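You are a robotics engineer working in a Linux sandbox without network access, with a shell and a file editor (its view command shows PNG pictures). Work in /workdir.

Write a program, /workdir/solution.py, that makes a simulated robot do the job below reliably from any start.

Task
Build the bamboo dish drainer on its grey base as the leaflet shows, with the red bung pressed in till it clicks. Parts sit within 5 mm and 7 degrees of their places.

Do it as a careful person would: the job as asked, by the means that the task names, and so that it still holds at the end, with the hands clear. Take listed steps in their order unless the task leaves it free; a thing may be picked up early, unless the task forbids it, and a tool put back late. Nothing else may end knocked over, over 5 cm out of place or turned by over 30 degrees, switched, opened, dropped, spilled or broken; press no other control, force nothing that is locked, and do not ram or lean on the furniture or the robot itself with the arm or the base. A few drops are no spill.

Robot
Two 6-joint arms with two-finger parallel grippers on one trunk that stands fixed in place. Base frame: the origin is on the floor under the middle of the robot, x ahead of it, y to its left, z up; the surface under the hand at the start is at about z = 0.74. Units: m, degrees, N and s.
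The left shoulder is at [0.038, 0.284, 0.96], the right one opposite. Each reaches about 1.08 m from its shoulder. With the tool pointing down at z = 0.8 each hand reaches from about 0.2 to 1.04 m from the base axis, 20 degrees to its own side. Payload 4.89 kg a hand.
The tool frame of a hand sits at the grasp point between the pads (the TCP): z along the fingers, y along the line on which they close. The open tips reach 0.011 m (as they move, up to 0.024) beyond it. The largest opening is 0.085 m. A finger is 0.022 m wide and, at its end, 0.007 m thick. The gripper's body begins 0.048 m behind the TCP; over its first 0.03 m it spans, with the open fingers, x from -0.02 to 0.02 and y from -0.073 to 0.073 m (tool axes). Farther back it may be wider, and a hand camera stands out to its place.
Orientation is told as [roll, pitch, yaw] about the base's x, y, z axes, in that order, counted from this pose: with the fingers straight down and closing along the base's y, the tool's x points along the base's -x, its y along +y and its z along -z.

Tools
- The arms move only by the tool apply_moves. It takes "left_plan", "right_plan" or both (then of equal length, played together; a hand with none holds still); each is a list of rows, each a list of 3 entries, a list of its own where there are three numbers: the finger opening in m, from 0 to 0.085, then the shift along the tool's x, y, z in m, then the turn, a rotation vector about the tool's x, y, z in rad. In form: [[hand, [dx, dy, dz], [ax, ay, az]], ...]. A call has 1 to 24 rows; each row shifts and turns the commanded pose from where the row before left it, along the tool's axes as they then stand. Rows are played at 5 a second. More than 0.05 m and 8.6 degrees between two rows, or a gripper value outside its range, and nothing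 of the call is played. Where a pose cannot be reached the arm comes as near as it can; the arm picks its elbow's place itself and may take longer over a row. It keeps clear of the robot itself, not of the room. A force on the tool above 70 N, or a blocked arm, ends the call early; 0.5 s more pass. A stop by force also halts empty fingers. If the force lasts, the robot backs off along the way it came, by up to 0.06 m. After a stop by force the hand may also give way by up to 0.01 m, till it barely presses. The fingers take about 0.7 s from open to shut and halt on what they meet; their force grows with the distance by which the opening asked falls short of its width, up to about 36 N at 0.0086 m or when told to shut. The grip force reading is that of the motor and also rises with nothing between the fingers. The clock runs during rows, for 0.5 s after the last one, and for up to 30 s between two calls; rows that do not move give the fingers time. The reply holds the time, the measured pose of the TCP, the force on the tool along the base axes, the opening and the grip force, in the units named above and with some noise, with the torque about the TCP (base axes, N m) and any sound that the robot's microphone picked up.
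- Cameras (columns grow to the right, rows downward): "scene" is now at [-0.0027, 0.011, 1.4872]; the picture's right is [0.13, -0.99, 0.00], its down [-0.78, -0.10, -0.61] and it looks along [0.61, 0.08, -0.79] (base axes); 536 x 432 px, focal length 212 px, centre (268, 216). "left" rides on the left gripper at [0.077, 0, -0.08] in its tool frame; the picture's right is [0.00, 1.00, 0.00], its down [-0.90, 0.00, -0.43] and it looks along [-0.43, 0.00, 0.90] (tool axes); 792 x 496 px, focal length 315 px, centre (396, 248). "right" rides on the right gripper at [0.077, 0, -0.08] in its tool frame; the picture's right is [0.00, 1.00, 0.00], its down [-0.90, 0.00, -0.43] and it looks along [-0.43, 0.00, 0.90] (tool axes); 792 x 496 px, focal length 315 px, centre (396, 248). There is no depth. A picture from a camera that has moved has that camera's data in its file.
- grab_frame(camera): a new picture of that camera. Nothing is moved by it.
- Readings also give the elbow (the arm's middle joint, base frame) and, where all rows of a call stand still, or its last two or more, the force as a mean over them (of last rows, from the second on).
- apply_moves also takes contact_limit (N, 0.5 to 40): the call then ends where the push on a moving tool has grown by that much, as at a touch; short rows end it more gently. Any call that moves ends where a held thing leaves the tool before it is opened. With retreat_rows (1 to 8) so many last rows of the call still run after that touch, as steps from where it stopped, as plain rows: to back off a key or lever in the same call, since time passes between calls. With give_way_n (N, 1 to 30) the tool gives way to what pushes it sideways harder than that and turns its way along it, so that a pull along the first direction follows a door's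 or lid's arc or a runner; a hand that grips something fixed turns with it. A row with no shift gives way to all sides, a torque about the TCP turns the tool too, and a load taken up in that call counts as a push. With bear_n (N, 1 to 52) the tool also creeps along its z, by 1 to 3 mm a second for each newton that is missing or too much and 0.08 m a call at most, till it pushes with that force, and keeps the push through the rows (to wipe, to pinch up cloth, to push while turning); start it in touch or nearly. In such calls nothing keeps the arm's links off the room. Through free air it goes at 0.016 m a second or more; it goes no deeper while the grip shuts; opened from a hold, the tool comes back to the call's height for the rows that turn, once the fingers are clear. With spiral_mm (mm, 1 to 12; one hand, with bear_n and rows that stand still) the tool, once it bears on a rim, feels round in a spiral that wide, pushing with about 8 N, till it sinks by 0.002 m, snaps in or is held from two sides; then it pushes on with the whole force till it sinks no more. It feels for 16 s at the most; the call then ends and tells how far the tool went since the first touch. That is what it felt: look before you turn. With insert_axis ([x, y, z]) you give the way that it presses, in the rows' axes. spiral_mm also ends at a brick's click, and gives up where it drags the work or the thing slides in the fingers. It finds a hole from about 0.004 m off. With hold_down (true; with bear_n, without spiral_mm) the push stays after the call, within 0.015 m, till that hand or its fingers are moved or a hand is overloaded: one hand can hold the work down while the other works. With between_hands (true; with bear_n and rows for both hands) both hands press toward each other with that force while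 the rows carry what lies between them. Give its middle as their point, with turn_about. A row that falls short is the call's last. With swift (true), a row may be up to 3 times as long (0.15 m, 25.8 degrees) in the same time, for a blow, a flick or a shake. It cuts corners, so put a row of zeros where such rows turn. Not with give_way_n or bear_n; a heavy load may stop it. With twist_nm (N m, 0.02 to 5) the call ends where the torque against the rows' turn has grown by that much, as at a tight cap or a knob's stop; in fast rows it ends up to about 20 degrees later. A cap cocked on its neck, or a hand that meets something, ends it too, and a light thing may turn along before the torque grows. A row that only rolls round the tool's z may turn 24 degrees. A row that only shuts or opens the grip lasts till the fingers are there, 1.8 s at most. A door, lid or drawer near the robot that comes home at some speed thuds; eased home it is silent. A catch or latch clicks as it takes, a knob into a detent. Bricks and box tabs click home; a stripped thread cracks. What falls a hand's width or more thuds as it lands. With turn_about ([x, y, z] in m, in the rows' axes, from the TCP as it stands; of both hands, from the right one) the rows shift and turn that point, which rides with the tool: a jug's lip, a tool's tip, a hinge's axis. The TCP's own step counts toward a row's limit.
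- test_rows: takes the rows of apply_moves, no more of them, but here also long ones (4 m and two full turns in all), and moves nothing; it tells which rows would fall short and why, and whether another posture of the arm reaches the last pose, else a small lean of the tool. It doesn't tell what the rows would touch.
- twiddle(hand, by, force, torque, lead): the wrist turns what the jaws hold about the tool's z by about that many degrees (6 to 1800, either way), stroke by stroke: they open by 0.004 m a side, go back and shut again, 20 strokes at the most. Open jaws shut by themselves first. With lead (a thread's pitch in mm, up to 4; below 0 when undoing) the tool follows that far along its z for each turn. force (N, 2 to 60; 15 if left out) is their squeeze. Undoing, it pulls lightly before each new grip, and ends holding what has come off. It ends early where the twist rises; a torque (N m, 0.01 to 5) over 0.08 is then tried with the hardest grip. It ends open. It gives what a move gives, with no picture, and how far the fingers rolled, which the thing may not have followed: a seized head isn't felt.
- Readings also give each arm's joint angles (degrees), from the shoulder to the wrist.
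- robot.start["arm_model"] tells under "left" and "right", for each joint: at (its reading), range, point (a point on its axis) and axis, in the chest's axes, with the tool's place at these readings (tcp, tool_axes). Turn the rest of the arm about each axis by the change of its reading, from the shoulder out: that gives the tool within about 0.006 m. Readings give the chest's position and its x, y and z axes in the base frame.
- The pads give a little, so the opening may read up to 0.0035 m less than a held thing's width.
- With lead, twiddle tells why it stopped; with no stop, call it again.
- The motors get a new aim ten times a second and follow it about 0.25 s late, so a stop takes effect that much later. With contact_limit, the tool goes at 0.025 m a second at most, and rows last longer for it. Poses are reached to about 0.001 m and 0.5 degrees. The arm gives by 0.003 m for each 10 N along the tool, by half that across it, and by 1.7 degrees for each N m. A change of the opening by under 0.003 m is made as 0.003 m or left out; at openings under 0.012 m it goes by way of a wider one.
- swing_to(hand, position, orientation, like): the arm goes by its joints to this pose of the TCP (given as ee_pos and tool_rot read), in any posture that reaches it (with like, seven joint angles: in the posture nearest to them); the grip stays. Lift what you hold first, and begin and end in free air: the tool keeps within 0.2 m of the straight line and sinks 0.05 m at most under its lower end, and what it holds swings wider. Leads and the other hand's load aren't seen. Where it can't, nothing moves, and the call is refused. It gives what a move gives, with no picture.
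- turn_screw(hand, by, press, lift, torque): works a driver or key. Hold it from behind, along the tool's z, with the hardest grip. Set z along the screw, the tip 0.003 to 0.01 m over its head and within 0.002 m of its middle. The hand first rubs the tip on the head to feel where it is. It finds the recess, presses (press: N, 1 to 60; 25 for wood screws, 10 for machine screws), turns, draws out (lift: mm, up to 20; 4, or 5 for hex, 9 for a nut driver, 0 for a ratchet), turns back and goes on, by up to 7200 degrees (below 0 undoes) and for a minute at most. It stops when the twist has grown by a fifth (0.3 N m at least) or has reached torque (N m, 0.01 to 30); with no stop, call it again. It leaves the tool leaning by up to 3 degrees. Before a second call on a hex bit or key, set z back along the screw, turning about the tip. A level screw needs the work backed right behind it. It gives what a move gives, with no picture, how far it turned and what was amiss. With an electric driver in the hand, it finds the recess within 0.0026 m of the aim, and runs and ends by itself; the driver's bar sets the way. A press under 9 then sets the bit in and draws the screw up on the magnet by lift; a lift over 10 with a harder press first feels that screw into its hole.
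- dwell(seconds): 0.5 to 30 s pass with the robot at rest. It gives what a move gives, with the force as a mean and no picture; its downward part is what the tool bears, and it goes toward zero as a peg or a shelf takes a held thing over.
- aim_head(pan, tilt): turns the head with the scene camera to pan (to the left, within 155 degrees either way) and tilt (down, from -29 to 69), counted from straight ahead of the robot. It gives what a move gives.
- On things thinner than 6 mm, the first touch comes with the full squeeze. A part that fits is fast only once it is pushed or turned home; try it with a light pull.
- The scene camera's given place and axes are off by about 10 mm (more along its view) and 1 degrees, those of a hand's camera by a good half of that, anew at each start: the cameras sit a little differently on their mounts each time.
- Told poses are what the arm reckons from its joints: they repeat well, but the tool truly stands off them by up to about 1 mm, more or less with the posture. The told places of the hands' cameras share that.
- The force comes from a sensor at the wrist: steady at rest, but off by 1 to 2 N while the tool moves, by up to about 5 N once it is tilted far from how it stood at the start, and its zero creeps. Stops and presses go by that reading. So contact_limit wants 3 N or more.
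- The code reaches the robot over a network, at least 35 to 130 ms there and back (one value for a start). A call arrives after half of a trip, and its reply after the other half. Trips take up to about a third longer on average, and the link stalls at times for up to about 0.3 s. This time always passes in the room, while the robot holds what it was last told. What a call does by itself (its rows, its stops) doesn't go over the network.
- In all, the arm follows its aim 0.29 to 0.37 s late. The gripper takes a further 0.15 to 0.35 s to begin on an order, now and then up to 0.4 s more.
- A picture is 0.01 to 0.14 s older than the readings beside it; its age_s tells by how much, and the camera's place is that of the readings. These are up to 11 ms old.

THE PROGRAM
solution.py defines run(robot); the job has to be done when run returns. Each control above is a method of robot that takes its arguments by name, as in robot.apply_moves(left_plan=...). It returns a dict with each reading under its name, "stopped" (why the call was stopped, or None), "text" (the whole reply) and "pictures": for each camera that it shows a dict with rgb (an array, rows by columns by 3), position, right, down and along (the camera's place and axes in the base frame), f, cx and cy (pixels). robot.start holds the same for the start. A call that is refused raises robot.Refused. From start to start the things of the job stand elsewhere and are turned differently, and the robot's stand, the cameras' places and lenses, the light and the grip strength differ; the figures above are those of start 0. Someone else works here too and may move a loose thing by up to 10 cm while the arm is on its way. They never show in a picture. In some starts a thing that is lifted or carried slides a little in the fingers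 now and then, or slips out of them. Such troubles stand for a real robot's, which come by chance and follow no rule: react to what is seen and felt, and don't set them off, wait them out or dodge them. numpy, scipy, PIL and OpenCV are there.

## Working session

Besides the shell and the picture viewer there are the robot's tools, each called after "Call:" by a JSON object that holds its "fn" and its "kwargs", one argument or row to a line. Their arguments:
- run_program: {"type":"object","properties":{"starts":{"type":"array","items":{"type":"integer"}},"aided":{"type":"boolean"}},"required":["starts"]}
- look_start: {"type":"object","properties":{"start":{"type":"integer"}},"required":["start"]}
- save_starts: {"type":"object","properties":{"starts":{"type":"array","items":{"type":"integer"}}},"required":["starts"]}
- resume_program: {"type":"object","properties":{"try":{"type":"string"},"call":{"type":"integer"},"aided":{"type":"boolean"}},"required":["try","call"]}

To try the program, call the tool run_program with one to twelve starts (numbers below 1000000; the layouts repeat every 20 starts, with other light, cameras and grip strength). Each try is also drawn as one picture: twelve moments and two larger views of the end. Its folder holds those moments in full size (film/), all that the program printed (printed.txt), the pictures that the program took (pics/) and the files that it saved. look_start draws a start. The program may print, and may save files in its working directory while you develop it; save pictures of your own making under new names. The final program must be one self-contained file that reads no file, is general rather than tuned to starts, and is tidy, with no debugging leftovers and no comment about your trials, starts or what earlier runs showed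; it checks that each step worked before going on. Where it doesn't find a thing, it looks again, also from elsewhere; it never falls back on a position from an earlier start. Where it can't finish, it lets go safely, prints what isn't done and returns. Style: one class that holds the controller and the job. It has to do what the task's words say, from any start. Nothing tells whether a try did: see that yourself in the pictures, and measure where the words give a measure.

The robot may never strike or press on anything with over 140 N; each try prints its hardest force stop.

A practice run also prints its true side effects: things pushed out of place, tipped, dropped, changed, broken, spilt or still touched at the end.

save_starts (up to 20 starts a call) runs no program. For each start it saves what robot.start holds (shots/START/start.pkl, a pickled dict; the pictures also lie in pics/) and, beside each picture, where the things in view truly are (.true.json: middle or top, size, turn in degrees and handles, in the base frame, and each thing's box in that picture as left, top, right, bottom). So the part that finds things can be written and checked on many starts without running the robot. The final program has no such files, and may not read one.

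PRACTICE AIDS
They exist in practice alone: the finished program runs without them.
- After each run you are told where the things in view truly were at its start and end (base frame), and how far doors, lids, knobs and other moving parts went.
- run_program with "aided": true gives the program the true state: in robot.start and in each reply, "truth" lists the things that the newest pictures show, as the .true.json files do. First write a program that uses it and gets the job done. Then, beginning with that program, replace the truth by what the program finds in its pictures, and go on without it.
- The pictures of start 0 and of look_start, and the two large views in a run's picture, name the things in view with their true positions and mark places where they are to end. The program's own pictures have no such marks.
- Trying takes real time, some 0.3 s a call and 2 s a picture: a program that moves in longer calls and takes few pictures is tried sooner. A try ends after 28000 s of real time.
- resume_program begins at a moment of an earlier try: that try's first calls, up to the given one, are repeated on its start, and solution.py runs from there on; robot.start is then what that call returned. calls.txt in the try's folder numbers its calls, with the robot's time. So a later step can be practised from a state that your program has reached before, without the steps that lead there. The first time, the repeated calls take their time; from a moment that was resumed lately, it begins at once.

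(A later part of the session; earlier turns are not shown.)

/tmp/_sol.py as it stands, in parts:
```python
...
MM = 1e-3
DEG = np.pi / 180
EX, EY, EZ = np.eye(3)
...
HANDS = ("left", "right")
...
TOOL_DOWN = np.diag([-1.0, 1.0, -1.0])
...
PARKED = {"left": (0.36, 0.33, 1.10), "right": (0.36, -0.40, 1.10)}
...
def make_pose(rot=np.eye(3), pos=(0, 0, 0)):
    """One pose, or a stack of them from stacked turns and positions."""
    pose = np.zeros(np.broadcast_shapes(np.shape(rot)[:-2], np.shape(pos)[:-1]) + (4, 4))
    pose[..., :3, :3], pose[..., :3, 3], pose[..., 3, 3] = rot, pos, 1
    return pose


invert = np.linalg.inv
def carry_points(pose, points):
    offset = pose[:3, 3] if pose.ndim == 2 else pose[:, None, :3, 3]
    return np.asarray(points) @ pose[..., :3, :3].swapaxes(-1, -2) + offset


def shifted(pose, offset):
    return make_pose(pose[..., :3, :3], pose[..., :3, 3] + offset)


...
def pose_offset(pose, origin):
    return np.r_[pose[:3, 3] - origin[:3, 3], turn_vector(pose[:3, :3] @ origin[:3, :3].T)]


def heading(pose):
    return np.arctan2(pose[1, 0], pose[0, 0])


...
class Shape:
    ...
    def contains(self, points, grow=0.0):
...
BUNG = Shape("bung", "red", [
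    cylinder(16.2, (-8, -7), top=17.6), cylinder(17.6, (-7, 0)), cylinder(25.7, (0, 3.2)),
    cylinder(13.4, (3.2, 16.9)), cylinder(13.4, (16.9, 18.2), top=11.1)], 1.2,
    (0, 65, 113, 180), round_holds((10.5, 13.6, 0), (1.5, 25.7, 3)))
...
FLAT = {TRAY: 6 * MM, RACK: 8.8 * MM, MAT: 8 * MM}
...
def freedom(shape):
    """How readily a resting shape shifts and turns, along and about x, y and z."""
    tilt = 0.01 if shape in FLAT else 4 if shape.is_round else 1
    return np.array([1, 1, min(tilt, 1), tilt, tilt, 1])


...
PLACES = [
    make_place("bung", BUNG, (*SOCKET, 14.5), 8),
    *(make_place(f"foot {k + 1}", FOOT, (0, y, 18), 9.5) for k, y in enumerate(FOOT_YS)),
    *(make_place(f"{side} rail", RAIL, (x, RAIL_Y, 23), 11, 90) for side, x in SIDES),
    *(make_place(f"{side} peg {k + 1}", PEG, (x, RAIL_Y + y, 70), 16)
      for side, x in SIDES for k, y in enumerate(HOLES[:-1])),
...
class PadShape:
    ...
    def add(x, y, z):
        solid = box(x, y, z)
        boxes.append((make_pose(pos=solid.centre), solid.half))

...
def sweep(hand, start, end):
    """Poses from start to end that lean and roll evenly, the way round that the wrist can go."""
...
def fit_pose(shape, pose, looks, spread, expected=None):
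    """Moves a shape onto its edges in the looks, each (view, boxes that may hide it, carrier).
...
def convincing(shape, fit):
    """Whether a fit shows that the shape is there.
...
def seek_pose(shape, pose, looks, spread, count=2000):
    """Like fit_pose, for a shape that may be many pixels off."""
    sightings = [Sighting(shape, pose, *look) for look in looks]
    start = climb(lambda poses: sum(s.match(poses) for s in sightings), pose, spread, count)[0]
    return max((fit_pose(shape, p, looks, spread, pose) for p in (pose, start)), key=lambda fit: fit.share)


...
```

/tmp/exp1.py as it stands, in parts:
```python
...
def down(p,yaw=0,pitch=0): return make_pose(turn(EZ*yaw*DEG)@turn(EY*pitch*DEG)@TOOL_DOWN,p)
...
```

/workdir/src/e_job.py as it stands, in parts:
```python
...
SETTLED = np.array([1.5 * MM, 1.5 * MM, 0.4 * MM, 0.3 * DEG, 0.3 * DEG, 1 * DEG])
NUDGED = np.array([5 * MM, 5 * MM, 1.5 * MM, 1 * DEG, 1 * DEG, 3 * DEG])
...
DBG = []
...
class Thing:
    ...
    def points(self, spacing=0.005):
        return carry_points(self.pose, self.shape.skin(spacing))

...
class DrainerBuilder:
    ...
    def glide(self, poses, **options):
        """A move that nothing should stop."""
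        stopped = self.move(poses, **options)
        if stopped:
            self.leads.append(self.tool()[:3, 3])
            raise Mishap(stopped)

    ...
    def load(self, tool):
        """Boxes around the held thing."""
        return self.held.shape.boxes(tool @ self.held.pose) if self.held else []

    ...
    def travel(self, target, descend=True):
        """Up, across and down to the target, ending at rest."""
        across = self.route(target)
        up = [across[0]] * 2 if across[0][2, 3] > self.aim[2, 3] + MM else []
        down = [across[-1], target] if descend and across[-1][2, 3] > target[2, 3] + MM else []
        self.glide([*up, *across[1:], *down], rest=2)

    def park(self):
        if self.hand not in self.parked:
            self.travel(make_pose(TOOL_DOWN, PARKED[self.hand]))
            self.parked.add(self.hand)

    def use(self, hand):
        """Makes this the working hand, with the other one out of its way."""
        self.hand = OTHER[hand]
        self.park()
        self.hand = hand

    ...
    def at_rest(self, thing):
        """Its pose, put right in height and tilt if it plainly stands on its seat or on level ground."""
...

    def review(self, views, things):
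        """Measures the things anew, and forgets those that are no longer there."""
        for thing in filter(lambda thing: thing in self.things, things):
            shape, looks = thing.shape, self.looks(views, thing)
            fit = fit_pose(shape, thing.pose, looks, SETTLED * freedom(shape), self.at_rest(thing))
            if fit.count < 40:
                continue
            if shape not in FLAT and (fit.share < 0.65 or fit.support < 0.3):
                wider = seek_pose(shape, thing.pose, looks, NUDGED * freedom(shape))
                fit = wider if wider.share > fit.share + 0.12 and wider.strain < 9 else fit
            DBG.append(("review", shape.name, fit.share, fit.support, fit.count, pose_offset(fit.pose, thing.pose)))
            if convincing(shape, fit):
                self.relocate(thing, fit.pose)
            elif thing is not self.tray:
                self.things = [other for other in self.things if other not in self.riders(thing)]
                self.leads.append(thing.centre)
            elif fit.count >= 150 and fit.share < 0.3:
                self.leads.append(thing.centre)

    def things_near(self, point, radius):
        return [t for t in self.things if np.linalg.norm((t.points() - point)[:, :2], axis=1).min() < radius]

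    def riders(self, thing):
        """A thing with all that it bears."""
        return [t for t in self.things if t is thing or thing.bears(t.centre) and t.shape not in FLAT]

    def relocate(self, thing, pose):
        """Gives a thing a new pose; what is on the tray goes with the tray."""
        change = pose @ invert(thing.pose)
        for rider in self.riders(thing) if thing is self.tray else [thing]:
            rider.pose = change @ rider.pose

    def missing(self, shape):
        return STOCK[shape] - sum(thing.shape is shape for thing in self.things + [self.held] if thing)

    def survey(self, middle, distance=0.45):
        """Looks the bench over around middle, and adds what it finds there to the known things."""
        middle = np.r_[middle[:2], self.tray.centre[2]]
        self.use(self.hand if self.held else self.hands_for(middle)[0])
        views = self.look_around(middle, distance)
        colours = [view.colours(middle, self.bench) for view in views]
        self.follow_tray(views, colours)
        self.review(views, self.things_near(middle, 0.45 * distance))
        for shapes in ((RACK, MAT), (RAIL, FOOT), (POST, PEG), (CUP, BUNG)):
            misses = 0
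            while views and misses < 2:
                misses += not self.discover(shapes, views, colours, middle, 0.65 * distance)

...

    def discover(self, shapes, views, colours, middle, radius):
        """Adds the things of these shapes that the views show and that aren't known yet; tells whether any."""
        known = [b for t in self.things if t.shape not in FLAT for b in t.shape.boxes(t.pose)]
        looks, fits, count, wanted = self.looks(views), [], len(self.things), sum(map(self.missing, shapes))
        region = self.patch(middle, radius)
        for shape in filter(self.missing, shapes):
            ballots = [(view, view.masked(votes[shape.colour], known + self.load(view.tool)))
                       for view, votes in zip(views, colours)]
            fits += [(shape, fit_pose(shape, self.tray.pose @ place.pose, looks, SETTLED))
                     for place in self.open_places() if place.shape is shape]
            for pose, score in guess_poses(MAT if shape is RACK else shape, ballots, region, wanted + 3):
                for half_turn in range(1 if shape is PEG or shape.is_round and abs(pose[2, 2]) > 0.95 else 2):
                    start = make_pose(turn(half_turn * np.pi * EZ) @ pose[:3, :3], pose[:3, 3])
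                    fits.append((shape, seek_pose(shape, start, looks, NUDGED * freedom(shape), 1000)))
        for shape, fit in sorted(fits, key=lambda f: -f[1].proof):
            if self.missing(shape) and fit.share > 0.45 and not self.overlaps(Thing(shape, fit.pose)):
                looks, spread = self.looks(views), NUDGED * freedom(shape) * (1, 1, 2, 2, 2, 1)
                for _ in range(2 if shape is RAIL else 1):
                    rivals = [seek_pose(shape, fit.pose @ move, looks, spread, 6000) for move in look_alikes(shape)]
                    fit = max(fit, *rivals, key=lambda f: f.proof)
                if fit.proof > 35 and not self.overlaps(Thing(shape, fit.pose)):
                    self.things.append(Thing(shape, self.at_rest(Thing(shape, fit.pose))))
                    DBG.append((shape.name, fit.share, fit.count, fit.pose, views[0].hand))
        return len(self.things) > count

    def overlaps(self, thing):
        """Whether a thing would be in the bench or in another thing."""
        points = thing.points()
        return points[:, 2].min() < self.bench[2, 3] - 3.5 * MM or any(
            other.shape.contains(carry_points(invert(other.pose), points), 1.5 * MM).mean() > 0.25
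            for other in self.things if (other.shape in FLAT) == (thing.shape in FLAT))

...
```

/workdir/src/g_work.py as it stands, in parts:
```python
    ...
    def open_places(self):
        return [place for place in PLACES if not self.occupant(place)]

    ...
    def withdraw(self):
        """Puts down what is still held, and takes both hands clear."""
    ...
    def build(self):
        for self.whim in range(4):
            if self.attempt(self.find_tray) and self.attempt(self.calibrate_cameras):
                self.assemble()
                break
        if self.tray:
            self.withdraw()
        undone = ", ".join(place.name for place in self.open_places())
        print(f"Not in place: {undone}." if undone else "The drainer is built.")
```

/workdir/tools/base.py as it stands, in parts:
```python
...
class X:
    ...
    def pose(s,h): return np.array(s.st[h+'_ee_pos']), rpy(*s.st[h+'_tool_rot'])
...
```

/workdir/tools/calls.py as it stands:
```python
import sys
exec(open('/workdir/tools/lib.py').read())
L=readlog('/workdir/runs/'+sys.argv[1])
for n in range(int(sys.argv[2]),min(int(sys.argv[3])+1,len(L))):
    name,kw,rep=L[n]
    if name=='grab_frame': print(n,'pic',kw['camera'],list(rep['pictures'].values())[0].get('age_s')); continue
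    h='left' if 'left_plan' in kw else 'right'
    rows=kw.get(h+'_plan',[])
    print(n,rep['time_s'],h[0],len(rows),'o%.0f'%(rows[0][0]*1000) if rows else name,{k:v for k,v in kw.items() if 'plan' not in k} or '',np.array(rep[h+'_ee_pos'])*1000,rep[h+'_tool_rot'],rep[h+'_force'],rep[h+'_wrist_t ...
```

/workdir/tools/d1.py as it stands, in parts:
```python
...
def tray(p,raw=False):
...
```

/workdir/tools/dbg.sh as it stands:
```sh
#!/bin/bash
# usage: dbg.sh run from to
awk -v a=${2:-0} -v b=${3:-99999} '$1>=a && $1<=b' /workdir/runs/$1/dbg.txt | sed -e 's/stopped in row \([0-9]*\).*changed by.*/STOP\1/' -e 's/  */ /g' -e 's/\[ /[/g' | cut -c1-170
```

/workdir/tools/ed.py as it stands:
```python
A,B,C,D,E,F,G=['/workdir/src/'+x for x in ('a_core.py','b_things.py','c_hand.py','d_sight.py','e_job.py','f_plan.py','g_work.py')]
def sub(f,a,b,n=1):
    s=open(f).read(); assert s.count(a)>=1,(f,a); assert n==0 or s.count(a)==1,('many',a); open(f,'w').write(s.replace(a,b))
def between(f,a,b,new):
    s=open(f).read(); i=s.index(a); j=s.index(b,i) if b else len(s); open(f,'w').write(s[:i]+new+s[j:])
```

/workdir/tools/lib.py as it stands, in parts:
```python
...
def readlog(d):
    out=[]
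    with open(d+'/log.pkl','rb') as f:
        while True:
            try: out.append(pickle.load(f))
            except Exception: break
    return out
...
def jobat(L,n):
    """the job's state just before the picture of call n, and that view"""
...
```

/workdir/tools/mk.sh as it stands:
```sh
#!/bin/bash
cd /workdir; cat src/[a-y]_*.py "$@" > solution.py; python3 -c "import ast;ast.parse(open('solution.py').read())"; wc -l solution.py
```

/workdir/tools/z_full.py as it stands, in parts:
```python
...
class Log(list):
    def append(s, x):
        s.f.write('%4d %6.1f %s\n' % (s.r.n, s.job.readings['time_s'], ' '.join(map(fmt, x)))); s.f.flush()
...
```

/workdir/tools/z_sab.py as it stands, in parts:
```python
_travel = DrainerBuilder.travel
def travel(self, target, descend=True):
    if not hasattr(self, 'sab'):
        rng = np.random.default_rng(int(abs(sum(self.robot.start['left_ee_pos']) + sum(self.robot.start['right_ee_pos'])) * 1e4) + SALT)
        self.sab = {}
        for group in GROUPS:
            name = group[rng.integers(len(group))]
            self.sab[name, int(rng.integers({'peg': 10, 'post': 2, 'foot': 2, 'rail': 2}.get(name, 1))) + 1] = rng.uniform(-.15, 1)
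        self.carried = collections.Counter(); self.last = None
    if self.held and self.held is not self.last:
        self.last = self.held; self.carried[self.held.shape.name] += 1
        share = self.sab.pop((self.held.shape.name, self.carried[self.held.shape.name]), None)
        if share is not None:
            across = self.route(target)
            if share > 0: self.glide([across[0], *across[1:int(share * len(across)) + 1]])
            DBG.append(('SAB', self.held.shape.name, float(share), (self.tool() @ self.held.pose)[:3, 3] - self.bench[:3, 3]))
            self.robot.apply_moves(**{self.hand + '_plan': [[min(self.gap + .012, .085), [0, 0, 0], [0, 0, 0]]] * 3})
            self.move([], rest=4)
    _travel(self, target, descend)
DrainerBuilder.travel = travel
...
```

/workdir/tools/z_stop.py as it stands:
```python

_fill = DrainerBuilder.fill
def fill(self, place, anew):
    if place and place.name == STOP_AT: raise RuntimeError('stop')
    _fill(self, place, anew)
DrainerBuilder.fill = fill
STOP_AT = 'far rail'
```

Call:
{"fn": "resume_program", "kwargs": {
  "try": "013_start8",
  "call": 104
}}

```text
start 8: the program ran to its end; ended at 271 s after 9 calls; force stops 0; side effects: none; picture: runs/016_start8/film.png
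truly, at the start (base frame, m): notched drainer foot middle [0.481, 0.486, 0.752], turned 100.0 degrees; drilled drainer rail middle [0.5, 0.421, 0.761], turned 0.0 degrees; notched drainer foot middle [0.471, 0.274, 0.76], turned -124.0 degrees; drilled drainer rail middle [0.5, 0.369, 0.761], turned 0.0 degrees; plate peg middle [0.595, -0.281, 0.799], turned -83.0 degrees; plate peg middle [0.601, -0.33, 0.799], turned -83.0 degrees; plate peg middle [0.542, -0.236, 0.799], turned -83.0 degrees; plate peg middle [0.548, -0.286, 0.799], turned -83.0 degrees; plate peg middle [0.553, -0.336, 0.799], turned -83.0 degrees; tall glass post middle [0.59, -0.231, 0.823], turned -83.0 degrees; plate peg middle [0.559, -0.385, 0.799], turned -83.0 degrees; plate peg middle [0.494, -0.242, 0.799], turned -83.0 degrees; plate peg middle [0.5, -0.292, 0.799], turned -83.0 degrees; plate peg middle [0.506, -0.341, 0.799], turned -83.0 degrees; plate peg middle [0.511, -0.391, 0.799], turned -83.0 degrees; tall glass post middle [0.607, -0.38, 0.823], turned -83.0 degrees
truly, at the end (base frame, m): notched drainer foot middle [0.531, -0.061, 0.758], turned 90.0 degrees; drilled drainer rail middle [0.489, 0.044, 0.763], turned -90.0 degrees; notched drainer foot middle [0.531, 0.149, 0.758], turned -90.0 degrees; drilled drainer rail middle [0.573, 0.044, 0.763], turned -90.0 degrees; plate peg middle [0.595, -0.281, 0.799], turned -83.0 degrees; plate peg middle [0.601, -0.33, 0.799], turned -83.0 degrees; plate peg middle [0.542, -0.236, 0.799], turned -83.0 degrees; plate peg middle [0.548, -0.286, 0.799], turned -83.0 degrees; plate peg middle [0.553, -0.336, 0.799], turned -83.0 degrees; tall glass post middle [0.59, -0.231, 0.823], turned -83.0 degrees; plate peg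 middle [0.559, -0.385, 0.799], turned -83.0 degrees; plate peg middle [0.573, 0.123, 0.81], turned -56.0 degrees; plate peg middle [0.5, -0.292, 0.799], turned -83.0 degrees; plate peg middle [0.506, -0.341, 0.799], turned -83.0 degrees; plate peg middle [0.511, -0.391, 0.799], turned -83.0 degrees; tall glass post middle [0.607, -0.38, 0.823], turned -83.0 degrees
Trouble: there is no free way for the hand
Trouble: there is no free way for the hand
Trouble: there is no free way for the hand
Trouble: there is no free way for the hand
Trouble: there is no free way for the hand
Not in place: bung, foot 1, foot 2, far rail, near rail, far peg 1, far peg 2, far peg 3, far peg 4, far peg 5, near peg 1, near peg 2, near peg 3, near peg 4, near peg 5, far post, near post, cup.
calls 7 t 271.0
```

```bash
cd /workdir && cat runs/016_start8/dbg.txt; cat > /tmp/x.py <<'E'
exec(open('/workdir/tools/lib.py').read())
th,m,b=pickle.load(open('runs/016_start8/state.pkl','rb')); print(b, heading(b)/DEG)
L=readlog('runs/016_start8')
for n,(a,k,r) in enumerate(L): print(n,a,r.get('left_ee_pos'),r.get('right_ee_pos'))
E
python3 /tmp/x.py; ls runs/016_start8/pics | tail -8
```

```text
   1  255.6 TROUBLE there is no free way for the hand
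   2  258.2 TROUBLE there is no free way for the hand
   3  260.3 TROUBLE there is no free way for the hand
   4  262.5 TROUBLE there is no free way for the hand
   5  264.6 TROUBLE there is no free way for the hand
[[ 0.66 -0.76  0.    0.94]
 [ 0.76  0.66  0.    0.11]
 [ 0.    0.    1.    0.74]
 [ 0.    0.    0.    1.  ]] 49.05055780554073
0 start [0.3604, 0.3306, 1.099] [0.5728, 0.1227, 0.899]
1 grab_frame None None
2 apply_moves [0.3601, 0.3306, 1.1487] [0.5729, 0.1227, 0.899]
3 apply_moves [0.3603, 0.3305, 1.1989] [0.5729, 0.1227, 0.899]
4 apply_moves [0.3605, 0.3308, 1.2489] [0.5729, 0.1227, 0.899]
5 apply_moves [0.3602, 0.3307, 1.2983] [0.5728, 0.1227, 0.899]
6 apply_moves [0.3607, 0.3307, 1.3489] [0.5728, 0.1227, 0.899]
7 apply_moves [0.3608, 0.3306, 1.3489] [0.359, -0.399, 1.1006]
130_left.json
130_left.png
131_right.json
131_right.png
132_scene.json
132_scene.png
```

```bash
cd /workdir && cat > /tmp/e.py <<'E'
exec(open('/workdir/tools/ed.py').read())
sub(E,'''    def park(self):
        if self.hand not in self.parked:
            self.travel(make_pose(TOOL_DOWN, PARKED[self.hand]))
            self.parked.add(self.hand)
''','''    def park(self):
        """Takes the hand to its parking place; straight up and back while nothing is known of the bench."""
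        if self.hand not in self.parked:
            target = make_pose(TOOL_DOWN, PARKED[self.hand])
            self.travel(target) if self.things else self.glide(sweep(self.hand, self.aim, target), rest=2)
            self.parked.add(self.hand)
''')
sub(E,'''        if self.tray:
            self.park()
        for pan''','''        self.things = []
        for hand in HANDS:
            self.use(hand)
        for pan''')
sub(E,'''    def travel(self, target, descend=True):''','''    def travel(self, target):''')
sub(E,"if descend and across[-1]","if across[-1]")
sub(E,"            self.travel(target) if self.things else self.glide(sweep(self.hand, self.aim, target), rest=2)\n","""            if self.things:
                self.travel(target)
            else:
                self.glide(sweep(self.hand, self.aim, target), rest=2)
""")
sub(G,'''        if self.tray:
            self.withdraw()
''','''        self.withdraw()
''')
sub('/workdir/tools/z_sab.py',"def travel(self, target, descend=True):","def travel(self, target):")
sub('/workdir/tools/z_sab.py',"_travel(self, target, descend)","_travel(self, target)")
E
python3 /tmp/e.py; tools/mk.sh tools/z_dev.py tools/z_full.py tools/z_stop.py tools/z_flush.py
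```

```text
1757 solution.py
```

Call:
{"fn": "resume_program", "kwargs": {
  "try": "013_start8",
  "call": 104
}}

```text
start 8: the program ran to its end; ended at 880 s after 261 calls; force stops 1, the hardest at 86 N; side effects: drainer foot1 on the floor; drainer peg7 on the floor; picture: runs/017_start8/film.png
truly, at the start (base frame, m): notched drainer foot middle [0.481, 0.486, 0.752], turned 100.0 degrees; drilled drainer rail middle [0.5, 0.421, 0.761], turned 0.0 degrees; notched drainer foot middle [0.471, 0.274, 0.76], turned -124.0 degrees; drilled drainer rail middle [0.5, 0.369, 0.761], turned 0.0 degrees; plate peg middle [0.595, -0.281, 0.799], turned -83.0 degrees; plate peg middle [0.601, -0.33, 0.799], turned -83.0 degrees; plate peg middle [0.542, -0.236, 0.799], turned -83.0 degrees; plate peg middle [0.548, -0.286, 0.799], turned -83.0 degrees; plate peg middle [0.553, -0.336, 0.799], turned -83.0 degrees; tall glass post middle [0.59, -0.231, 0.823], turned -83.0 degrees; plate peg middle [0.559, -0.385, 0.799], turned -83.0 degrees; plate peg middle [0.494, -0.242, 0.799], turned -83.0 degrees; plate peg middle [0.5, -0.292, 0.799], turned -83.0 degrees; plate peg middle [0.506, -0.341, 0.799], turned -83.0 degrees; plate peg middle [0.511, -0.391, 0.799], turned -83.0 degrees; tall glass post middle [0.607, -0.38, 0.823], turned -83.0 degrees
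truly, at the end (base frame, m): notched drainer foot middle [0.247, 0.138, 0.758], turned 137.0 degrees; drilled drainer rail middle [0.437, -0.15, 0.753], turned -157.0 degrees; notched drainer foot middle [0.014, 0.306, 0.036], turned -25.0 degrees; drilled drainer rail middle [0.564, -0.034, 0.762], turned -14.0 degrees; plate peg middle [0.595, -0.281, 0.799], turned -83.0 degrees; plate peg middle [0.601, -0.33, 0.799], turned -83.0 degrees; plate peg middle [0.542, -0.236, 0.799], turned -83.0 degrees; plate peg middle [0.548, -0.286, 0.799], turned -83.0 degrees; plate peg middle [0.553, -0.336, 0.799], turned -83.0 degrees; tall glass post middle [0.59, -0.231, 0.823], turned -83.0 degrees; plate peg middle [0.559, -0.385, 0.799], turned -83.0 degrees; plate peg middle [0.346, 0.061, 0.752], turned 101.0 degrees; plate peg middle [0.506, -0.341, 0.799], turned -83.0 degrees; plate peg middle [0.511, -0.391, 0.799], turned -83.0 degrees; tall glass post middle [0.607, -0.38, 0.823], turned -83.0 degrees; steel cutlery pot middle [0.454, -0.428, 0.795], turned 7.0 degrees
Trouble: stopped in row 15 (right hand): the force on the tool passed its limit at 86 N (the readings are from after the stop); the commanded pose is now the measured one
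Trouble: the arm has fallen short of its aim
Trouble: things have moved around the place of the foot 1
Trouble: no foot is to be found
Trouble: no foot is to be found
Trouble: the arm has fallen short of its aim
Trouble: no foot is to be found
Trouble: the arm has fallen short of its aim
Trouble: no foot is to be found
Trouble: the arm has fallen short of its aim
Trouble: no foot is to be found
Trouble: the arm has fallen short of its aim
Trouble: no foot is to be found
Trouble: the arm has fallen short of its aim
Trouble: no foot is to be found
Trouble: the arm has fallen short of its aim
Trouble: no foot is to be found
Not in place: foot 2, far rail, near rail, far peg 1, far peg 2, far peg 3, far peg 4, far peg 5, near peg 1, near peg 2, near peg 3, near peg 4, near peg 5, far post, near post, cup.
calls 259 t 880.2
```

```bash
cd /workdir && tools/dbg.sh 017_start8 0 80 | grep -v "review peg\|review post" | cut -c1-150 | head -60; python3 tools/calls.py 017_start8 28 50 | cut -c1-190
```

```text
 22 303.3 mat 0.88 758 [499.61 340.62 739.56][-0. -0. 1.] left
 22 303.3 rail 0.92 997 [572.25 41.33 762.81][-0. 0. 1.] left
 22 303.3 rail 0.96 579 [488.73 41.56 762.73][-0.02 0.01 1. ] left
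 22 303.3 foot 0.99 270 [531.34 144.83 754.69][-0. 0.01 1. ] left
 22 303.3 foot 0.99 182 [531.01 -66.89 755.47][-0.01 -0.02 -1. ] left
 22 303.3 peg 0.99 164 [572.36 121.39 809.33][0. 0. 1.] left
 29 341.7 review base 0.90 0.75 1562 [0.84 -0.02 -0. 0. 0. -0.06]
 29 341.7 rack 0.87 2061 [492.52 -318.17 739.55][-0. -0. 1.] right
 29 341.7 post 0.96 320 [605.45 -381.1 823.14][0. 0. 1.] right
 29 341.7 peg 1.00 253 [510.2 -391.81 799.46][0. 0. 1.] right
 29 341.7 peg 1.00 253 [557.76 -386.59 798.62][0. 0. 1.] right
 29 341.7 post 0.96 310 [589.39 -232.17 822.5 ][0. 0. 1.] right
 29 341.7 peg 1.00 253 [541.63 -237.59 798.37][-0.01 0. 1. ] right
 29 341.7 peg 0.99 252 [547.01 -287.44 798.51][0. 0. 1.] right
 29 341.7 peg 1.00 253 [499.15 -292.71 798.97][-0. 0. 1.] right
 29 341.7 peg 0.98 253 [552.31 -336.97 799.44][-0. 0.01 1. ] right
 29 341.7 peg 0.98 252 [504.72 -342.33 798.57][0. 0.01 1. ] right
 29 341.7 peg 1.00 239 [594.62 -281.94 798.32][0. 0. 1.] right
 29 341.7 peg 1.00 240 [600. -331.68 798.39][0. 0.01 1. ] right
 29 341.7 cup 0.85 747 [453.06 -428.25 796.04][0. 0.01 1. ] right
 29 341.7 bung 0.94 272 [480.23 -126.06 755.24][-0. -0.03 1. ] right
 29 341.7 plan STAGE peg right c5.4 w12 open [26, 26] at [499.15 -292.71 798.4 ] | lean 45 roll -30 | lean 33 roll 35 12
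 37 368.4 grip peg 1.00 1.00 84 [-0.91 0.15 -0.39 -0.16 -0.11 0.16]
 38 372.4 press 3 [0.19 0.54 -1.1 0.2 0.01 0.11] [-0.1, -0.1, 0.2] None
 47 387.6 review base 0.96 0.91 2671 [-0.86 -0.2 0. 0. 0. 0.07]
 47 387.6 review rail 0.99 0.97 1251 [0.62 1.28 -0.29 -0.19 0. -0.05]
 47 387.6 review rail 0.99 0.97 1254 [0.3 1.47 -0.15 -0.24 0.01 0. ]
 47 387.6 review foot 0.96 0.87 432 [-1.09 2.05 0.37 -0.03 0.06 -0. ]
 47 387.6 review foot 0.91 0.76 318 [-0.79 4.51 0.28 -0.02 0.08 0.33]
 47 387.6 review bung 0.91 0.85 244 [-0.07 0.08 0.2 -0.05 -0.01 0. ]
 47 387.6 room 10.76 [423.29 38.88 745.43][-0. 1. -0.]
 49 396.3 press 3 [0.31 -0.08 -0.69 -0.2 0. 0. ] [0.1, -0.5, 0.6] STOP13
 57 409.1 review base 0.97 0.92 2625 [-0.17 -0.04 0. -0. 0. 0.01]
 57 409.1 review rail 1.00 1.00 1245 [-0.08 -0.07 0.16 -0.03 0. -0.02]
 57 409.1 review rail 1.00 0.99 1247 [0.02 -0.03 0.08 -0.01 0.01 -0.02]
 57 409.1 review foot 0.94 0.77 391 [0.19 0.01 -0.06 0.02 0.01 -0.01]
 57 409.1 review foot 0.97 0.89 326 [-0.11 0.15 0.19 0.03 0.08 -0.09]
 57 409.1 review bung 0.92 0.86 244 [-0.05 -0. 0.04 0.14 0.07 0. ]
 57 409.1 room 4.01 [429.86 38.9 745.55][-0. 1. -0.01]
 59 417.8 press 3 [-0.06 -0. -0.87 -0. -0.2 -0.2 ] [0.3, -0.1, 1.2] STOP13
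 67 430.1 review base 0.97 0.94 2647 [0.1 0.07 0. 0. 0. -0. ]
 67 430.1 review rail 1.00 0.99 1248 [0.07 0.08 -0.1 0.02 0.01 0.02]
 67 430.1 review rail 1.00 0.99 1248 [-0.01 0.05 -0.04 0.02 -0.01 0.02]
 67 430.1 review foot 0.95 0.84 434 [-0.18 0.05 0.06 -0. 0.02 0. ]
 67 430.1 review foot 0.98 0.94 327 [-0.05 -0.01 0.03 -0.01 -0.02 0. ]
 67 430.1 review bung 0.91 0.86 244 [0.03 0.02 -0.01 0.1 -0.05 -0. ]
 67 430.1 room 3.90 [430.08 38.87 745.44][-0. 1. -0.01]
 69 438.8 press 3 [-0.28 0.53 -0.98 0. 0. 0. ] [0.2, -0.5, 0.5] STOP13
 77 451.2 review base 0.97 0.91 2630 [0.14 -0.07 0. 0. 0. 0.04]
 77 451.2 review rail 1.00 1.00 1251 [-0.15 -0.09 0.21 -0.02 0.01 -0.05]
 77 451.2 review rail 1.00 1.00 1247 [-0.05 -0.01 0.12 -0.04 0. -0.05]
 77 451.2 review foot 0.93 0.72 392 [0.38 0.09 -0.15 0.01 -0.03 -0.01]
 77 451.2 review foot 0.98 0.93 327 [-0.07 -0.04 -0.12 0. 0.01 -0.06]
 77 451.2 review bung 0.93 0.90 244 [-0.03 -0.09 -0.06 -0.05 -0.08 -0. ]
 77 451.2 plan STAGE foot right c46.0 w18 open [32, 32] at [530.12 -62.54 757.99] | lean 0 roll -24 | lean 0 roll 32
 79 463.9 review foot 0.97 0.88 130 [0.15 0.33 -0.53 -0. -0.09 0.07]
28 341.7 r 13 o85  [ 456.  -426.9 1095.1] [-0.2, -5.9, 59.5] [0.2, 0.0, 0.3] [0.02, 0.04, 0.03] g85.3 0.1  
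29 pic right 0.044
30 355.1 r 20 o26  [ 483.9 -285.7  888.4] [0.0, -44.8, -24.8] [0.1, 1.4, 1.2] [-0.08, 0.1, -0.14] g25.5 0.0  
31 pic right 0.021
32 357.8 r 2 o26 {'contact_limit': 6} [ 483.7 -285.3  846.1] [0.0, -44.8, -24.8] [0.2, 1.5, 1.4] [-0.06, 0.14, -0.11] g25.5 0.1  
33 359.3 r 1 o0  [ 483.7 -285.3  846.2] [0.0, -44.8, -24.8] [0.1, 1.5, 1.8] [-0.05, 0.15, -0.11] g12.0 40.6  
34 360.8 r 1 o0 {'contact_limit': 15} [ 484.  -285.3  865.9] [0.0, -44.7, -24.8] [0.0, 1.4, 0.8] [-0.1, 0.07, -0.14] g12.0 40.9  
35 366.7 r 24 o0  [423.5  80.7 886.4] [0.0, 33.0, 89.6] [0.5, -0.3, 0.0] [0.02, 0.03, -0.03] g12.0 40.4  
36 368.4 r 5 o0  [423.6  80.1 811. ] [-0.1, 32.9, 89.6] [0.4, 0.1, 0.3] [-0.02, 0.02, 0.0] g12.0 40.8  
37 pic right 0.048
38 372.4 r 13 o0 {'contact_limit': 3} [423.3  80.1 785.4] [0.0, 33.0, 90.1] [-0.1, -0.1, 0.2] [0.02, -0.02, 0.03] g12.0 41.2  
39 373.7 r 1 o26  [423.4  80.2 785.4] [0.0, 33.0, 90.1] [0.1, 0.3, 0.3] [-0.03, -0.01, 0.01] g26.5 0.1  
40 375.4 r 5 o26  [423.6  80.1 815.8] [0.0, 33.0, 90.1] [0.2, 0.3, 0.3] [-0.03, 0.01, -0.02] g26.5 0.0  
41 pic right 0.031
42 380.8 r 23 o85  [ 386.3   55.2 1010.3] [-0.1, -5.7, -31.7] [0.6, -0.5, 0.1] [0.09, 0.08, 0.0] g84.8 0.0  
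43 pic right 0.032
44 384.2 r 13 o85  [ 394.4    9.2 1009.8] [-0.1, -5.5, 38.3] [0.1, 0.2, -0.5] [-0.01, 0.01, 0.03] g84.8 0.1  
45 pic right 0.029
46 387.6 r 13 o85  [ 440.1    0.7 1010.3] [-0.2, -5.8, 108.3] [-0.1, -0.4, 0.0] [0.06, -0.02, 0.01] g84.8 0.2  
47 pic right 0.049
48 392.6 r 18 o0  [420.2  38.7 800.7] [-0.2, 0.0, -0.1] [0.5, -0.6, 0.0] [0.09, 0.08, 0.02] g0.0 33.0  
49 396.3 r 13 o0 {'contact_limit': 3} [420.6  38.8 775. ] [-0.2, 0.0, 0.0] [0.1, -0.5, 0.6] [0.09, 0.02, 0.04] g0.0 33.1 stopped in row 13  
50 397.8 r 4 o0 {'contact_limit': 20} [428.2  39.  775.3] [-0.2, -0.1, 0.0] [-0.2, -1.3, 5.6] [0.01, -0.08, 0.03] g0.0 30.9  
```

View /workdir/runs/017_start8/film.png

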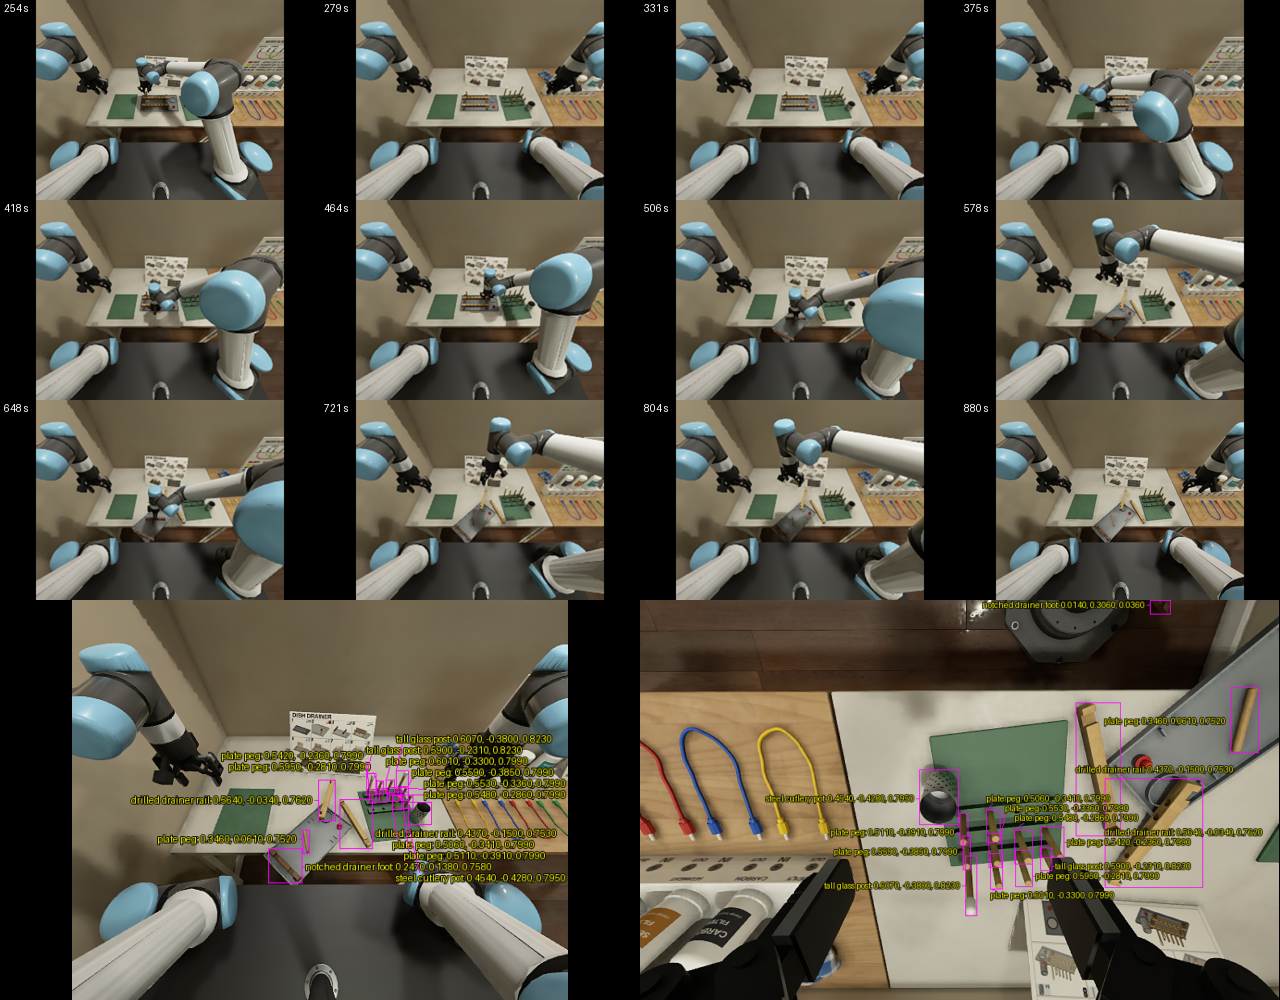

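```bash
cd /workdir && tools/dbg.sh 017_start8 77 135 | grep -v "review peg\|review post" | cut -c1-150 | head -40; python3 tools/calls.py 017_start8 79 100 | cut -c1-190
```

```text
 77 451.2 review base 0.97 0.91 2630 [0.14 -0.07 0. 0. 0. 0.04]
 77 451.2 review rail 1.00 1.00 1251 [-0.15 -0.09 0.21 -0.02 0.01 -0.05]
 77 451.2 review rail 1.00 1.00 1247 [-0.05 -0.01 0.12 -0.04 0. -0.05]
 77 451.2 review foot 0.93 0.72 392 [0.38 0.09 -0.15 0.01 -0.03 -0.01]
 77 451.2 review foot 0.98 0.93 327 [-0.07 -0.04 -0.12 0. 0.01 -0.06]
 77 451.2 review bung 0.93 0.90 244 [-0.03 -0.09 -0.06 -0.05 -0.08 -0. ]
 77 451.2 plan STAGE foot right c46.0 w18 open [32, 32] at [530.12 -62.54 757.99] | lean 0 roll -24 | lean 0 roll 32
 79 463.9 review foot 0.97 0.88 130 [0.15 0.33 -0.53 -0. -0.09 0.07]
 83 472.8 err [34.21 -8.45 47.46 0.35 -6.64 -6.42]
 83 472.8 TROUBLE stopped in row 15 (right hand): the force on the tool passed its limit at 86 N (the readings are from after the stop); the commanded
 84 474.9 err [0.42 -0.98 -1.91 -0.22 1.69 1.05]
 86 477.0 grip foot 0.50 0.24 140 [-0.29 0.28 -0.02 0.06 0.25 0.44]
 92 488.2 follow 0.05 0.35 2974 [-163.77 21.11 0.01 0.11 -0.03 47.08]
 92 488.2 follow 0.05 0.10 2461 [-164.39 48.67 0.01 0.1 -0.06 12.53]
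 92 488.2 review base 0.05 0.03 2529 [-0.82 -1.37 0. -0. 0. 0.3 ]
 92 488.2 review rail 0.08 0.05 751 [-0.71 0.56 0.08 0.31 -0.04 -0.41]
 92 488.2 review rail 0.10 0.04 814 [0.58 0.59 -0.13 0.37 -0. -0.09]
 92 488.2 review foot 0.06 0.03 609 [1.04 -0.52 -0.21 0. -0.05 -0.1 ]
 92 488.2 review bung 0.03 0.02 351 [-0.45 0.25 -0.19 -0.16 0.02 -0. ]
 92 488.2 bung 0.85 430 [412.75 -84.14 754.98][0. -0.01 1. ] right
 92 488.2 plan STAGE foot right c45.2 w18 open [0, 32] at [-0.78 0.28 21.52] | lean 6 roll 79 | lean 0 roll 48
 94 506.2 grip foot 0.66 0.06 141 [-0.1 -0.02 0.21 -0.01 0.29 -0.24]
 95 507.8 press 3 [-0.55 0.59 17.48 0.06 -0.05 0.3 ] [0.2, -0.3, 0.2] STOP1
 98 510.8 review foot 0.26 0.02 186 [-0.45 0.01 0.22 0.01 -0.01 0.18]
 104 522.4 follow 0.05 0.11 3615 [-129.8 -12.34 0.02 0.1 -0.04 22.12]
 104 522.4 follow 0.05 0.48 3577 [-145.51 3.44 0.04 0.11 -0.01 47.21]
 104 522.4 review base 0.48 0.17 3564 [0.5 -0.46 -0. -0. 0. -0. ]
 104 522.4 review bung 0.93 0.88 360 [-0.67 -0.18 -0.53 -0.41 0.21 0. ]
 104 522.4 foot 0.94 871 [353.67 37.26 768.48][0.01 -0.02 1. ] right
 104 522.4 rail 0.98 751 [435.63 -152.1 752.23][-0. -0. -1.] right
 104 522.4 rail 0.83 1124 [562.43 -35.79 762.29][-0.25 -0.97 -0.05] right
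 111 556.3 review mat 0.90 0.90 758 [-0.2 6.25 -0. 0. -0. -0.88]
 118 571.3 follow 0.35 0.32 1689 [1.97 -0.79 -0.02 0.01 -0. -0.11]
 118 571.3 follow 0.35 0.12 1765 [31.96 -30.09 -0.05 0. -0.01 76.8 ]
 118 571.3 review base 0.35 0.11 1173 [0.31 0.72 -0. -0. 0. -0.15]
 118 571.3 review rack 0.85 0.82 1889 [-0.06 -0.15 -0. -0. -0. -0.02]
 118 571.3 review cup 0.82 0.73 710 [0.06 -0.07 -0.08 -0.2 -0.03 -0. ]
 118 571.3 peg 0.98 252 [547.04 -287.55 798.17][-0. 0. 1.] right
 124 584.8 follow 0.48 0.77 3241 [-35.17 33.29 -0.01 0.01 -0. -0.07]
 124 584.8 review base 0.75 0.64 2592 [0.05 -0.16 0. -0. -0. -0.04]
79 pic right 0.017
80 466.1 r 2 o32 {'contact_limit': 6} [529.8 -62.7 779. ] [0.1, 0.0, -0.3] [0.1, 0.0, 0.1] [0.0, 0.01, 0.02] g32.5 0.1  
81 467.8 r 1 o0  [529.8 -62.7 779. ] [0.1, 0.0, -0.3] [0.3, 0.3, 0.5] [0.01, 0.03, 0.02] g18.0 40.6  
82 469.3 r 1 o0 {'contact_limit': 15} [530.1 -62.2 799.1] [0.1, 0.0, -0.3] [0.1, 0.5, -1.2] [0.0, 0.03, 0.02] g18.0 40.8  
83 472.8 r 17 o0  [398.   43.7 845.6] [-6.2, -2.4, 68.7] [4.2, 2.7, -0.7] [0.2, -0.38, -0.75] g20.5 40.3 stopped in row 15  {'heard': 'thud, thud'}
84 474.9 r 7 o0  [393.4  44.7 893.4] [-4.7, -1.6, 69.7] [0.3, -0.4, -1.8] [-0.01, -0.11, 0.01] g18.5 41.0  
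85 477.0 r 7 o0  [389.9   1.5 918.2] [-4.7, -1.6, 69.7] [-0.2, -0.1, -2.1] [-0.06, -0.17, 0.0] g18.5 40.3  
86 pic right 0.034
87 481.4 r 17 o0  [ 494.7   27.  1009.7] [0.0, -5.6, -36.3] [0.2, -0.2, -1.5] [-0.09, 0.15, 0.02] g18.5 40.9  
88 pic right 0.019
89 484.8 r 13 o0  [ 498.5  -19.  1010.4] [0.1, -5.8, 33.3] [0.0, 0.1, -2.3] [-0.14, -0.06, 0.04] g18.5 41.0  
90 pic right 0.026
91 488.2 r 13 o0  [ 543.9  -31.5 1010.6] [-0.1, -6.1, 103.4] [-0.2, 0.0, -2.1] [0.03, -0.2, 0.01] g18.5 40.8  
92 pic right 0.023
93 506.2 r 10 o0  [353.6  30.8 798.3] [0.5, -0.1, 90.5] [0.1, -0.1, -0.4] [0.04, 0.0, 0.01] g18.0 40.7  {'heard': 'thud'}
94 pic right 0.035
95 507.8 r 13 o0 {'contact_limit': 3} [353.7  32.  790.8] [0.0, -0.6, 90.5] [0.2, -0.3, 0.2] [0.09, 0.04, 0.02] g18.0 40.4 stopped in row 1 ( 
96 509.1 r 1 o32  [353.7  31.9 790.9] [0.0, -0.6, 90.5] [0.2, -0.7, -0.3] [0.1, 0.03, 0.01] g32.0 0.1  
97 510.8 r 5 o32  [353.5  31.7 820.7] [0.0, -0.6, 90.5] [0.0, -0.4, -0.4] [0.08, -0.02, 0.01] g32.0 0.1  
98 pic right 0.044
99 515.5 r 19 o85  [ 315.9   47.3 1010.2] [-0.2, -5.9, -27.3] [0.0, -0.2, 0.2] [0.03, 0.0, 0.0] g85.3 0.0  
100 pic right 0.039
```

```bash
cd /workdir && cat > /tmp/e.py <<'E'
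exec(open('/workdir/tools/ed.py').read())
between(E,"    def review(","    def things_near(",'''    def is_fast(self, thing):
        """Whether it is a seated part that can't have come loose: the bung, or one that others hold down."""
        if thing not in map(self.occupant, PLACES):
            return False
        raised = invert(shifted(thing.pose, 5 * MM * EZ))
        return thing.shape is BUNG or any(thing.shape.contains(carry_points(raised, rider.points()), -MM).any()
                                          for rider in self.things if rider is not thing)

    def review(self, views, things):
        """Measures the things anew. Where one isn't found that is a lead, and a loose one is forgotten."""
        for thing in filter(lambda thing: thing in self.things, things):
            shape, looks, loose = thing.shape, self.looks(views, thing), not self.is_fast(thing)
            fit = fit_pose(shape, thing.pose, looks, SETTLED * freedom(shape), self.at_rest(thing))
            if fit.count < 40:
                continue
            if loose and shape not in FLAT and (fit.share < 0.65 or fit.support < 0.3):
                wider = seek_pose(shape, thing.pose, looks, NUDGED * freedom(shape))
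                fit = wider if wider.share > fit.share + 0.12 and wider.strain < 9 else fit
            DBG.append(("review", shape.name, fit.share, fit.support, fit.count, pose_offset(fit.pose, thing.pose)))
            if convincing(shape, fit):
                self.relocate(thing, fit.pose)
            elif thing is not self.tray or fit.count >= 150 and fit.share < 0.3:
                self.leads.append(thing.centre)
                if loose and thing is not self.tray:
                    self.things = [other for other in self.things if other not in self.riders(thing)]

''')
sub(E,'''        self.review(views, self.things_near(middle, 0.45 * distance))
''','''        self.review(views, self.things_near(middle, 0.45 * distance))
        self.discover_seated(views)
''')
sub(E,'''    def discover(self''','''    def discover_seated(self, views):
        """Adds the unknown parts that the views show to sit in their places, the upper ones first."""
        for place in reversed(self.open_places()):
            if self.missing(place.shape):
                fit = fit_pose(place.shape, self.tray.pose @ place.pose, self.looks(views), SETTLED)
                if fit.proof > 35 and convincing(place.shape, fit) and not self.overlaps(Thing(place.shape, fit.pose)):
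                    self.things.append(Thing(place.shape, fit.pose))
                    DBG.append(("seated", place.name, fit.share, fit.support, fit.count))

    def discover(self''')
sub(E,'''            fits += [(shape, fit_pose(shape, self.tray.pose @ place.pose, looks, SETTLED))
                     for place in self.open_places() if place.shape is shape]
''','')
E
python3 /tmp/e.py; cat tools/t_disc.py
```

```text
# offline discovery on logged first surveys: t_disc.py part seeds
exec(open('/workdir/tools/lib.py').read())
def truth(k):
    T=json.load(open(glob.glob(f'shots/{k%20}/pics/*scene.true.json')[0])); return T if isinstance(T,list) else T.get('things',T)
runs=sorted(sum((glob.glob('runs/%s_*'%r) for r in sys.argv[3:]),[]))
for d in runs[int(sys.argv[1])::2]:
    L=readlog(d); P=[n for n in range(len(L)) if L[n][0]=="grab_frame" and L[n][1]["camera"]!="scene"]; k=int(d.split('start')[1])
    if len(P)<12 or 'snap' not in L[P[6]][2]: continue
    for seed in range(int(sys.argv[2])):
        RANDOM=np.random.default_rng(seed); DBG.clear(); t=time.time()
        job=jobat(L,P[8])[0]; job.use=lambda h:None
        for i,y in ((6,.38),(9,-.37)):
            views=[jobat(L,n)[1] for n in P[i:i+3]]; job.look_around=lambda *a:views
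            job.survey(carry_points(job.bench,(-.04,y,0)))
        E=[]; X=[x for x in DBG if x[0] not in("review","follow")]
        for T in truth(k):
            c=[np.array(x.centre-T['centre'])*1000 for x in job.things if x.shape.name in T['name'].split()[-1]]
            E.append(min(c,key=np.linalg.norm) if c else np.ones(3)*99)
        print(d[5:],round(time.time()-t),{s.name: job.missing(s) for s in STOCK if job.missing(s)},'err',abs(np.array(E)).max(0),{n:round(float(min(s for m,s,*c in X if m==n)),2) for n,*_ in X},'up',[round(float(t.pose[2,2]),1) for t in job.things if t.shape in(FOOT,RAIL,CUP,BUNG)],flush=True)
```

```bash
cd /workdir && cat > /tmp/x.py <<'E'
exec(open('/workdir/tools/lib.py').read())
runs=sorted(sum((glob.glob('runs/%s_*'%r) for r in ('010','011','013','014')),[]))
worst=collections.defaultdict(list)
for d in runs[int(sys.argv[1])::2]:
    L=readlog(d); P=[n for n in range(len(L)) if L[n][0]=="grab_frame" and L[n][1]["camera"]!="scene"]
    if len(P)<12 or 'snap' not in L[P[6]][2]: continue
    for i in (0,3,6,9):
        job=jobat(L,P[8])[0]; views=[jobat(L,n)[1] for n in P[i:i+3]]
        for v in views: v.mount=job.mounts[v.hand]
        for pl in PLACES:
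            f=fit_pose(pl.shape,job.tray.pose@pl.pose,job.looks(views),SETTLED)
            if f.count>40: worst[pl.shape.name].append((round(float(f.share),2),round(float(f.proof)),d[5:],i))
for k,v in worst.items(): print(k,sorted(v)[-3:])
E
export OMP_NUM_THREADS=1; (python3 /tmp/x.py 0 > /tmp/o0 & python3 /tmp/x.py 1 > /tmp/o1; wait); cat /tmp/o0 /tmp/o1; tools/mk.sh tools/z_dev.py tools/z_full.py tools/z_stop.py tools/z_flush.py
```

```text
bung [(0.59, -1, '014_start104', 6), (0.62, 6, '014_start106', 0), (0.64, 3, '013_start46', 6)]
foot [(0.4, -72, '013_start46', 9), (0.45, -42, '014_start104', 9), (0.46, -34, '011_start7', 9)]
rail [(0.12, -441, '013_start18', 9), (0.17, -380, '011_start7', 6), (0.24, -360, '014_start104', 6)]
peg [(0.25, -34, '011_start7', 9), (0.26, -45, '014_start106', 9), (0.29, -25, '013_start18', 9)]
post [(0.25, -25, '011_start12', 6), (0.26, -16, '010_start19', 6), (0.28, -16, '014_start102', 6)]
cup [(0.36, -103, '013_start18', 0), (0.51, -9, '011_start17', 6), (0.55, -10, '010_start4', 6)]
bung [(0.55, -11, '011_start9', 0), (0.55, -10, '013_start29', 0), (0.57, -7, '014_start105', 3)]
foot [(0.44, -84, '010_start2', 9), (0.51, -20, '011_start9', 9), (0.52, -16, '013_start8', 9)]
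rail [(0.14, -464, '011_start14', 9), (0.14, -428, '011_start9', 9), (0.23, -375, '014_start107', 6)]
peg [(0.24, -61, '010_start5', 9), (0.25, -62, '011_start9', 9), (0.25, -21, '014_start101', 9)]
post [(0.23, -80, '011_start9', 6), (0.23, -71, '014_start107', 6), (0.26, -53, '013_start37', 6)]
cup [(0.47, -12, '011_start14', 6), (0.47, -6, '014_start101', 6), (0.5, -21, '013_start29', 6)]
1772 solution.py
```

Call:
{"fn": "resume_program", "kwargs": {
  "try": "013_start8",
  "call": 104
}}

```text
start 8: the program ran to its end; ended at 621 s after 165 calls; force stops 0; side effects: none; picture: runs/018_start8/film.png
truly, at the start (base frame, m): notched drainer foot middle [0.481, 0.486, 0.752], turned 100.0 degrees; drilled drainer rail middle [0.5, 0.421, 0.761], turned 0.0 degrees; notched drainer foot middle [0.471, 0.274, 0.76], turned -124.0 degrees; drilled drainer rail middle [0.5, 0.369, 0.761], turned 0.0 degrees; plate peg middle [0.595, -0.281, 0.799], turned -83.0 degrees; plate peg middle [0.601, -0.33, 0.799], turned -83.0 degrees; plate peg middle [0.542, -0.236, 0.799], turned -83.0 degrees; plate peg middle [0.548, -0.286, 0.799], turned -83.0 degrees; plate peg middle [0.553, -0.336, 0.799], turned -83.0 degrees; tall glass post middle [0.59, -0.231, 0.823], turned -83.0 degrees; plate peg middle [0.559, -0.385, 0.799], turned -83.0 degrees; plate peg middle [0.494, -0.242, 0.799], turned -83.0 degrees; plate peg middle [0.5, -0.292, 0.799], turned -83.0 degrees; plate peg middle [0.506, -0.341, 0.799], turned -83.0 degrees; plate peg middle [0.511, -0.391, 0.799], turned -83.0 degrees; tall glass post middle [0.607, -0.38, 0.823], turned -83.0 degrees
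truly, at the end (base frame, m): notched drainer foot middle [0.531, -0.061, 0.758], turned 90.0 degrees; drilled drainer rail middle [0.489, 0.044, 0.763], turned -90.0 degrees; notched drainer foot middle [0.531, 0.149, 0.758], turned -90.0 degrees; drilled drainer rail middle [0.573, 0.044, 0.763], turned -90.0 degrees; plate peg middle [0.595, -0.281, 0.799], turned -83.0 degrees; plate peg middle [0.601, -0.33, 0.799], turned -83.0 degrees; plate peg middle [0.542, -0.236, 0.799], turned -83.0 degrees; plate peg middle [0.548, -0.286, 0.799], turned -83.0 degrees; plate peg middle [0.553, -0.336, 0.799], turned -83.0 degrees; tall glass post middle [0.59, -0.231, 0.823], turned -83.0 degrees; plate peg middle [0.559, -0.385, 0.799], turned -83.0 degrees; plate peg middle [0.573, 0.124, 0.81], turned -56.0 degrees; plate peg middle [0.536, 0.197, 0.746], turned 82.0 degrees; plate peg middle [0.506, -0.341, 0.799], turned -83.0 degrees; plate peg middle [0.511, -0.391, 0.799], turned -83.0 degrees; tall glass post middle [0.607, -0.38, 0.823], turned -83.0 degrees
Trouble: a rail is out of its place
Trouble: the far peg 1 doesn't sit in its place
Trouble: the peg is no longer where it was
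Trouble: no peg is to be found
Trouble: no peg is to be found
Trouble: no peg is to be found
Trouble: no peg is to be found
Trouble: no peg is to be found
Trouble: no peg is to be found
Trouble: no peg is to be found
Trouble: no peg is to be found
Trouble: no peg is to be found
Not in place: far peg 2, far peg 3, far peg 4, far peg 5, near peg 1, near peg 2, near peg 3, near peg 4, near peg 5, far post, near post, cup.
calls 163 t 621.4
```

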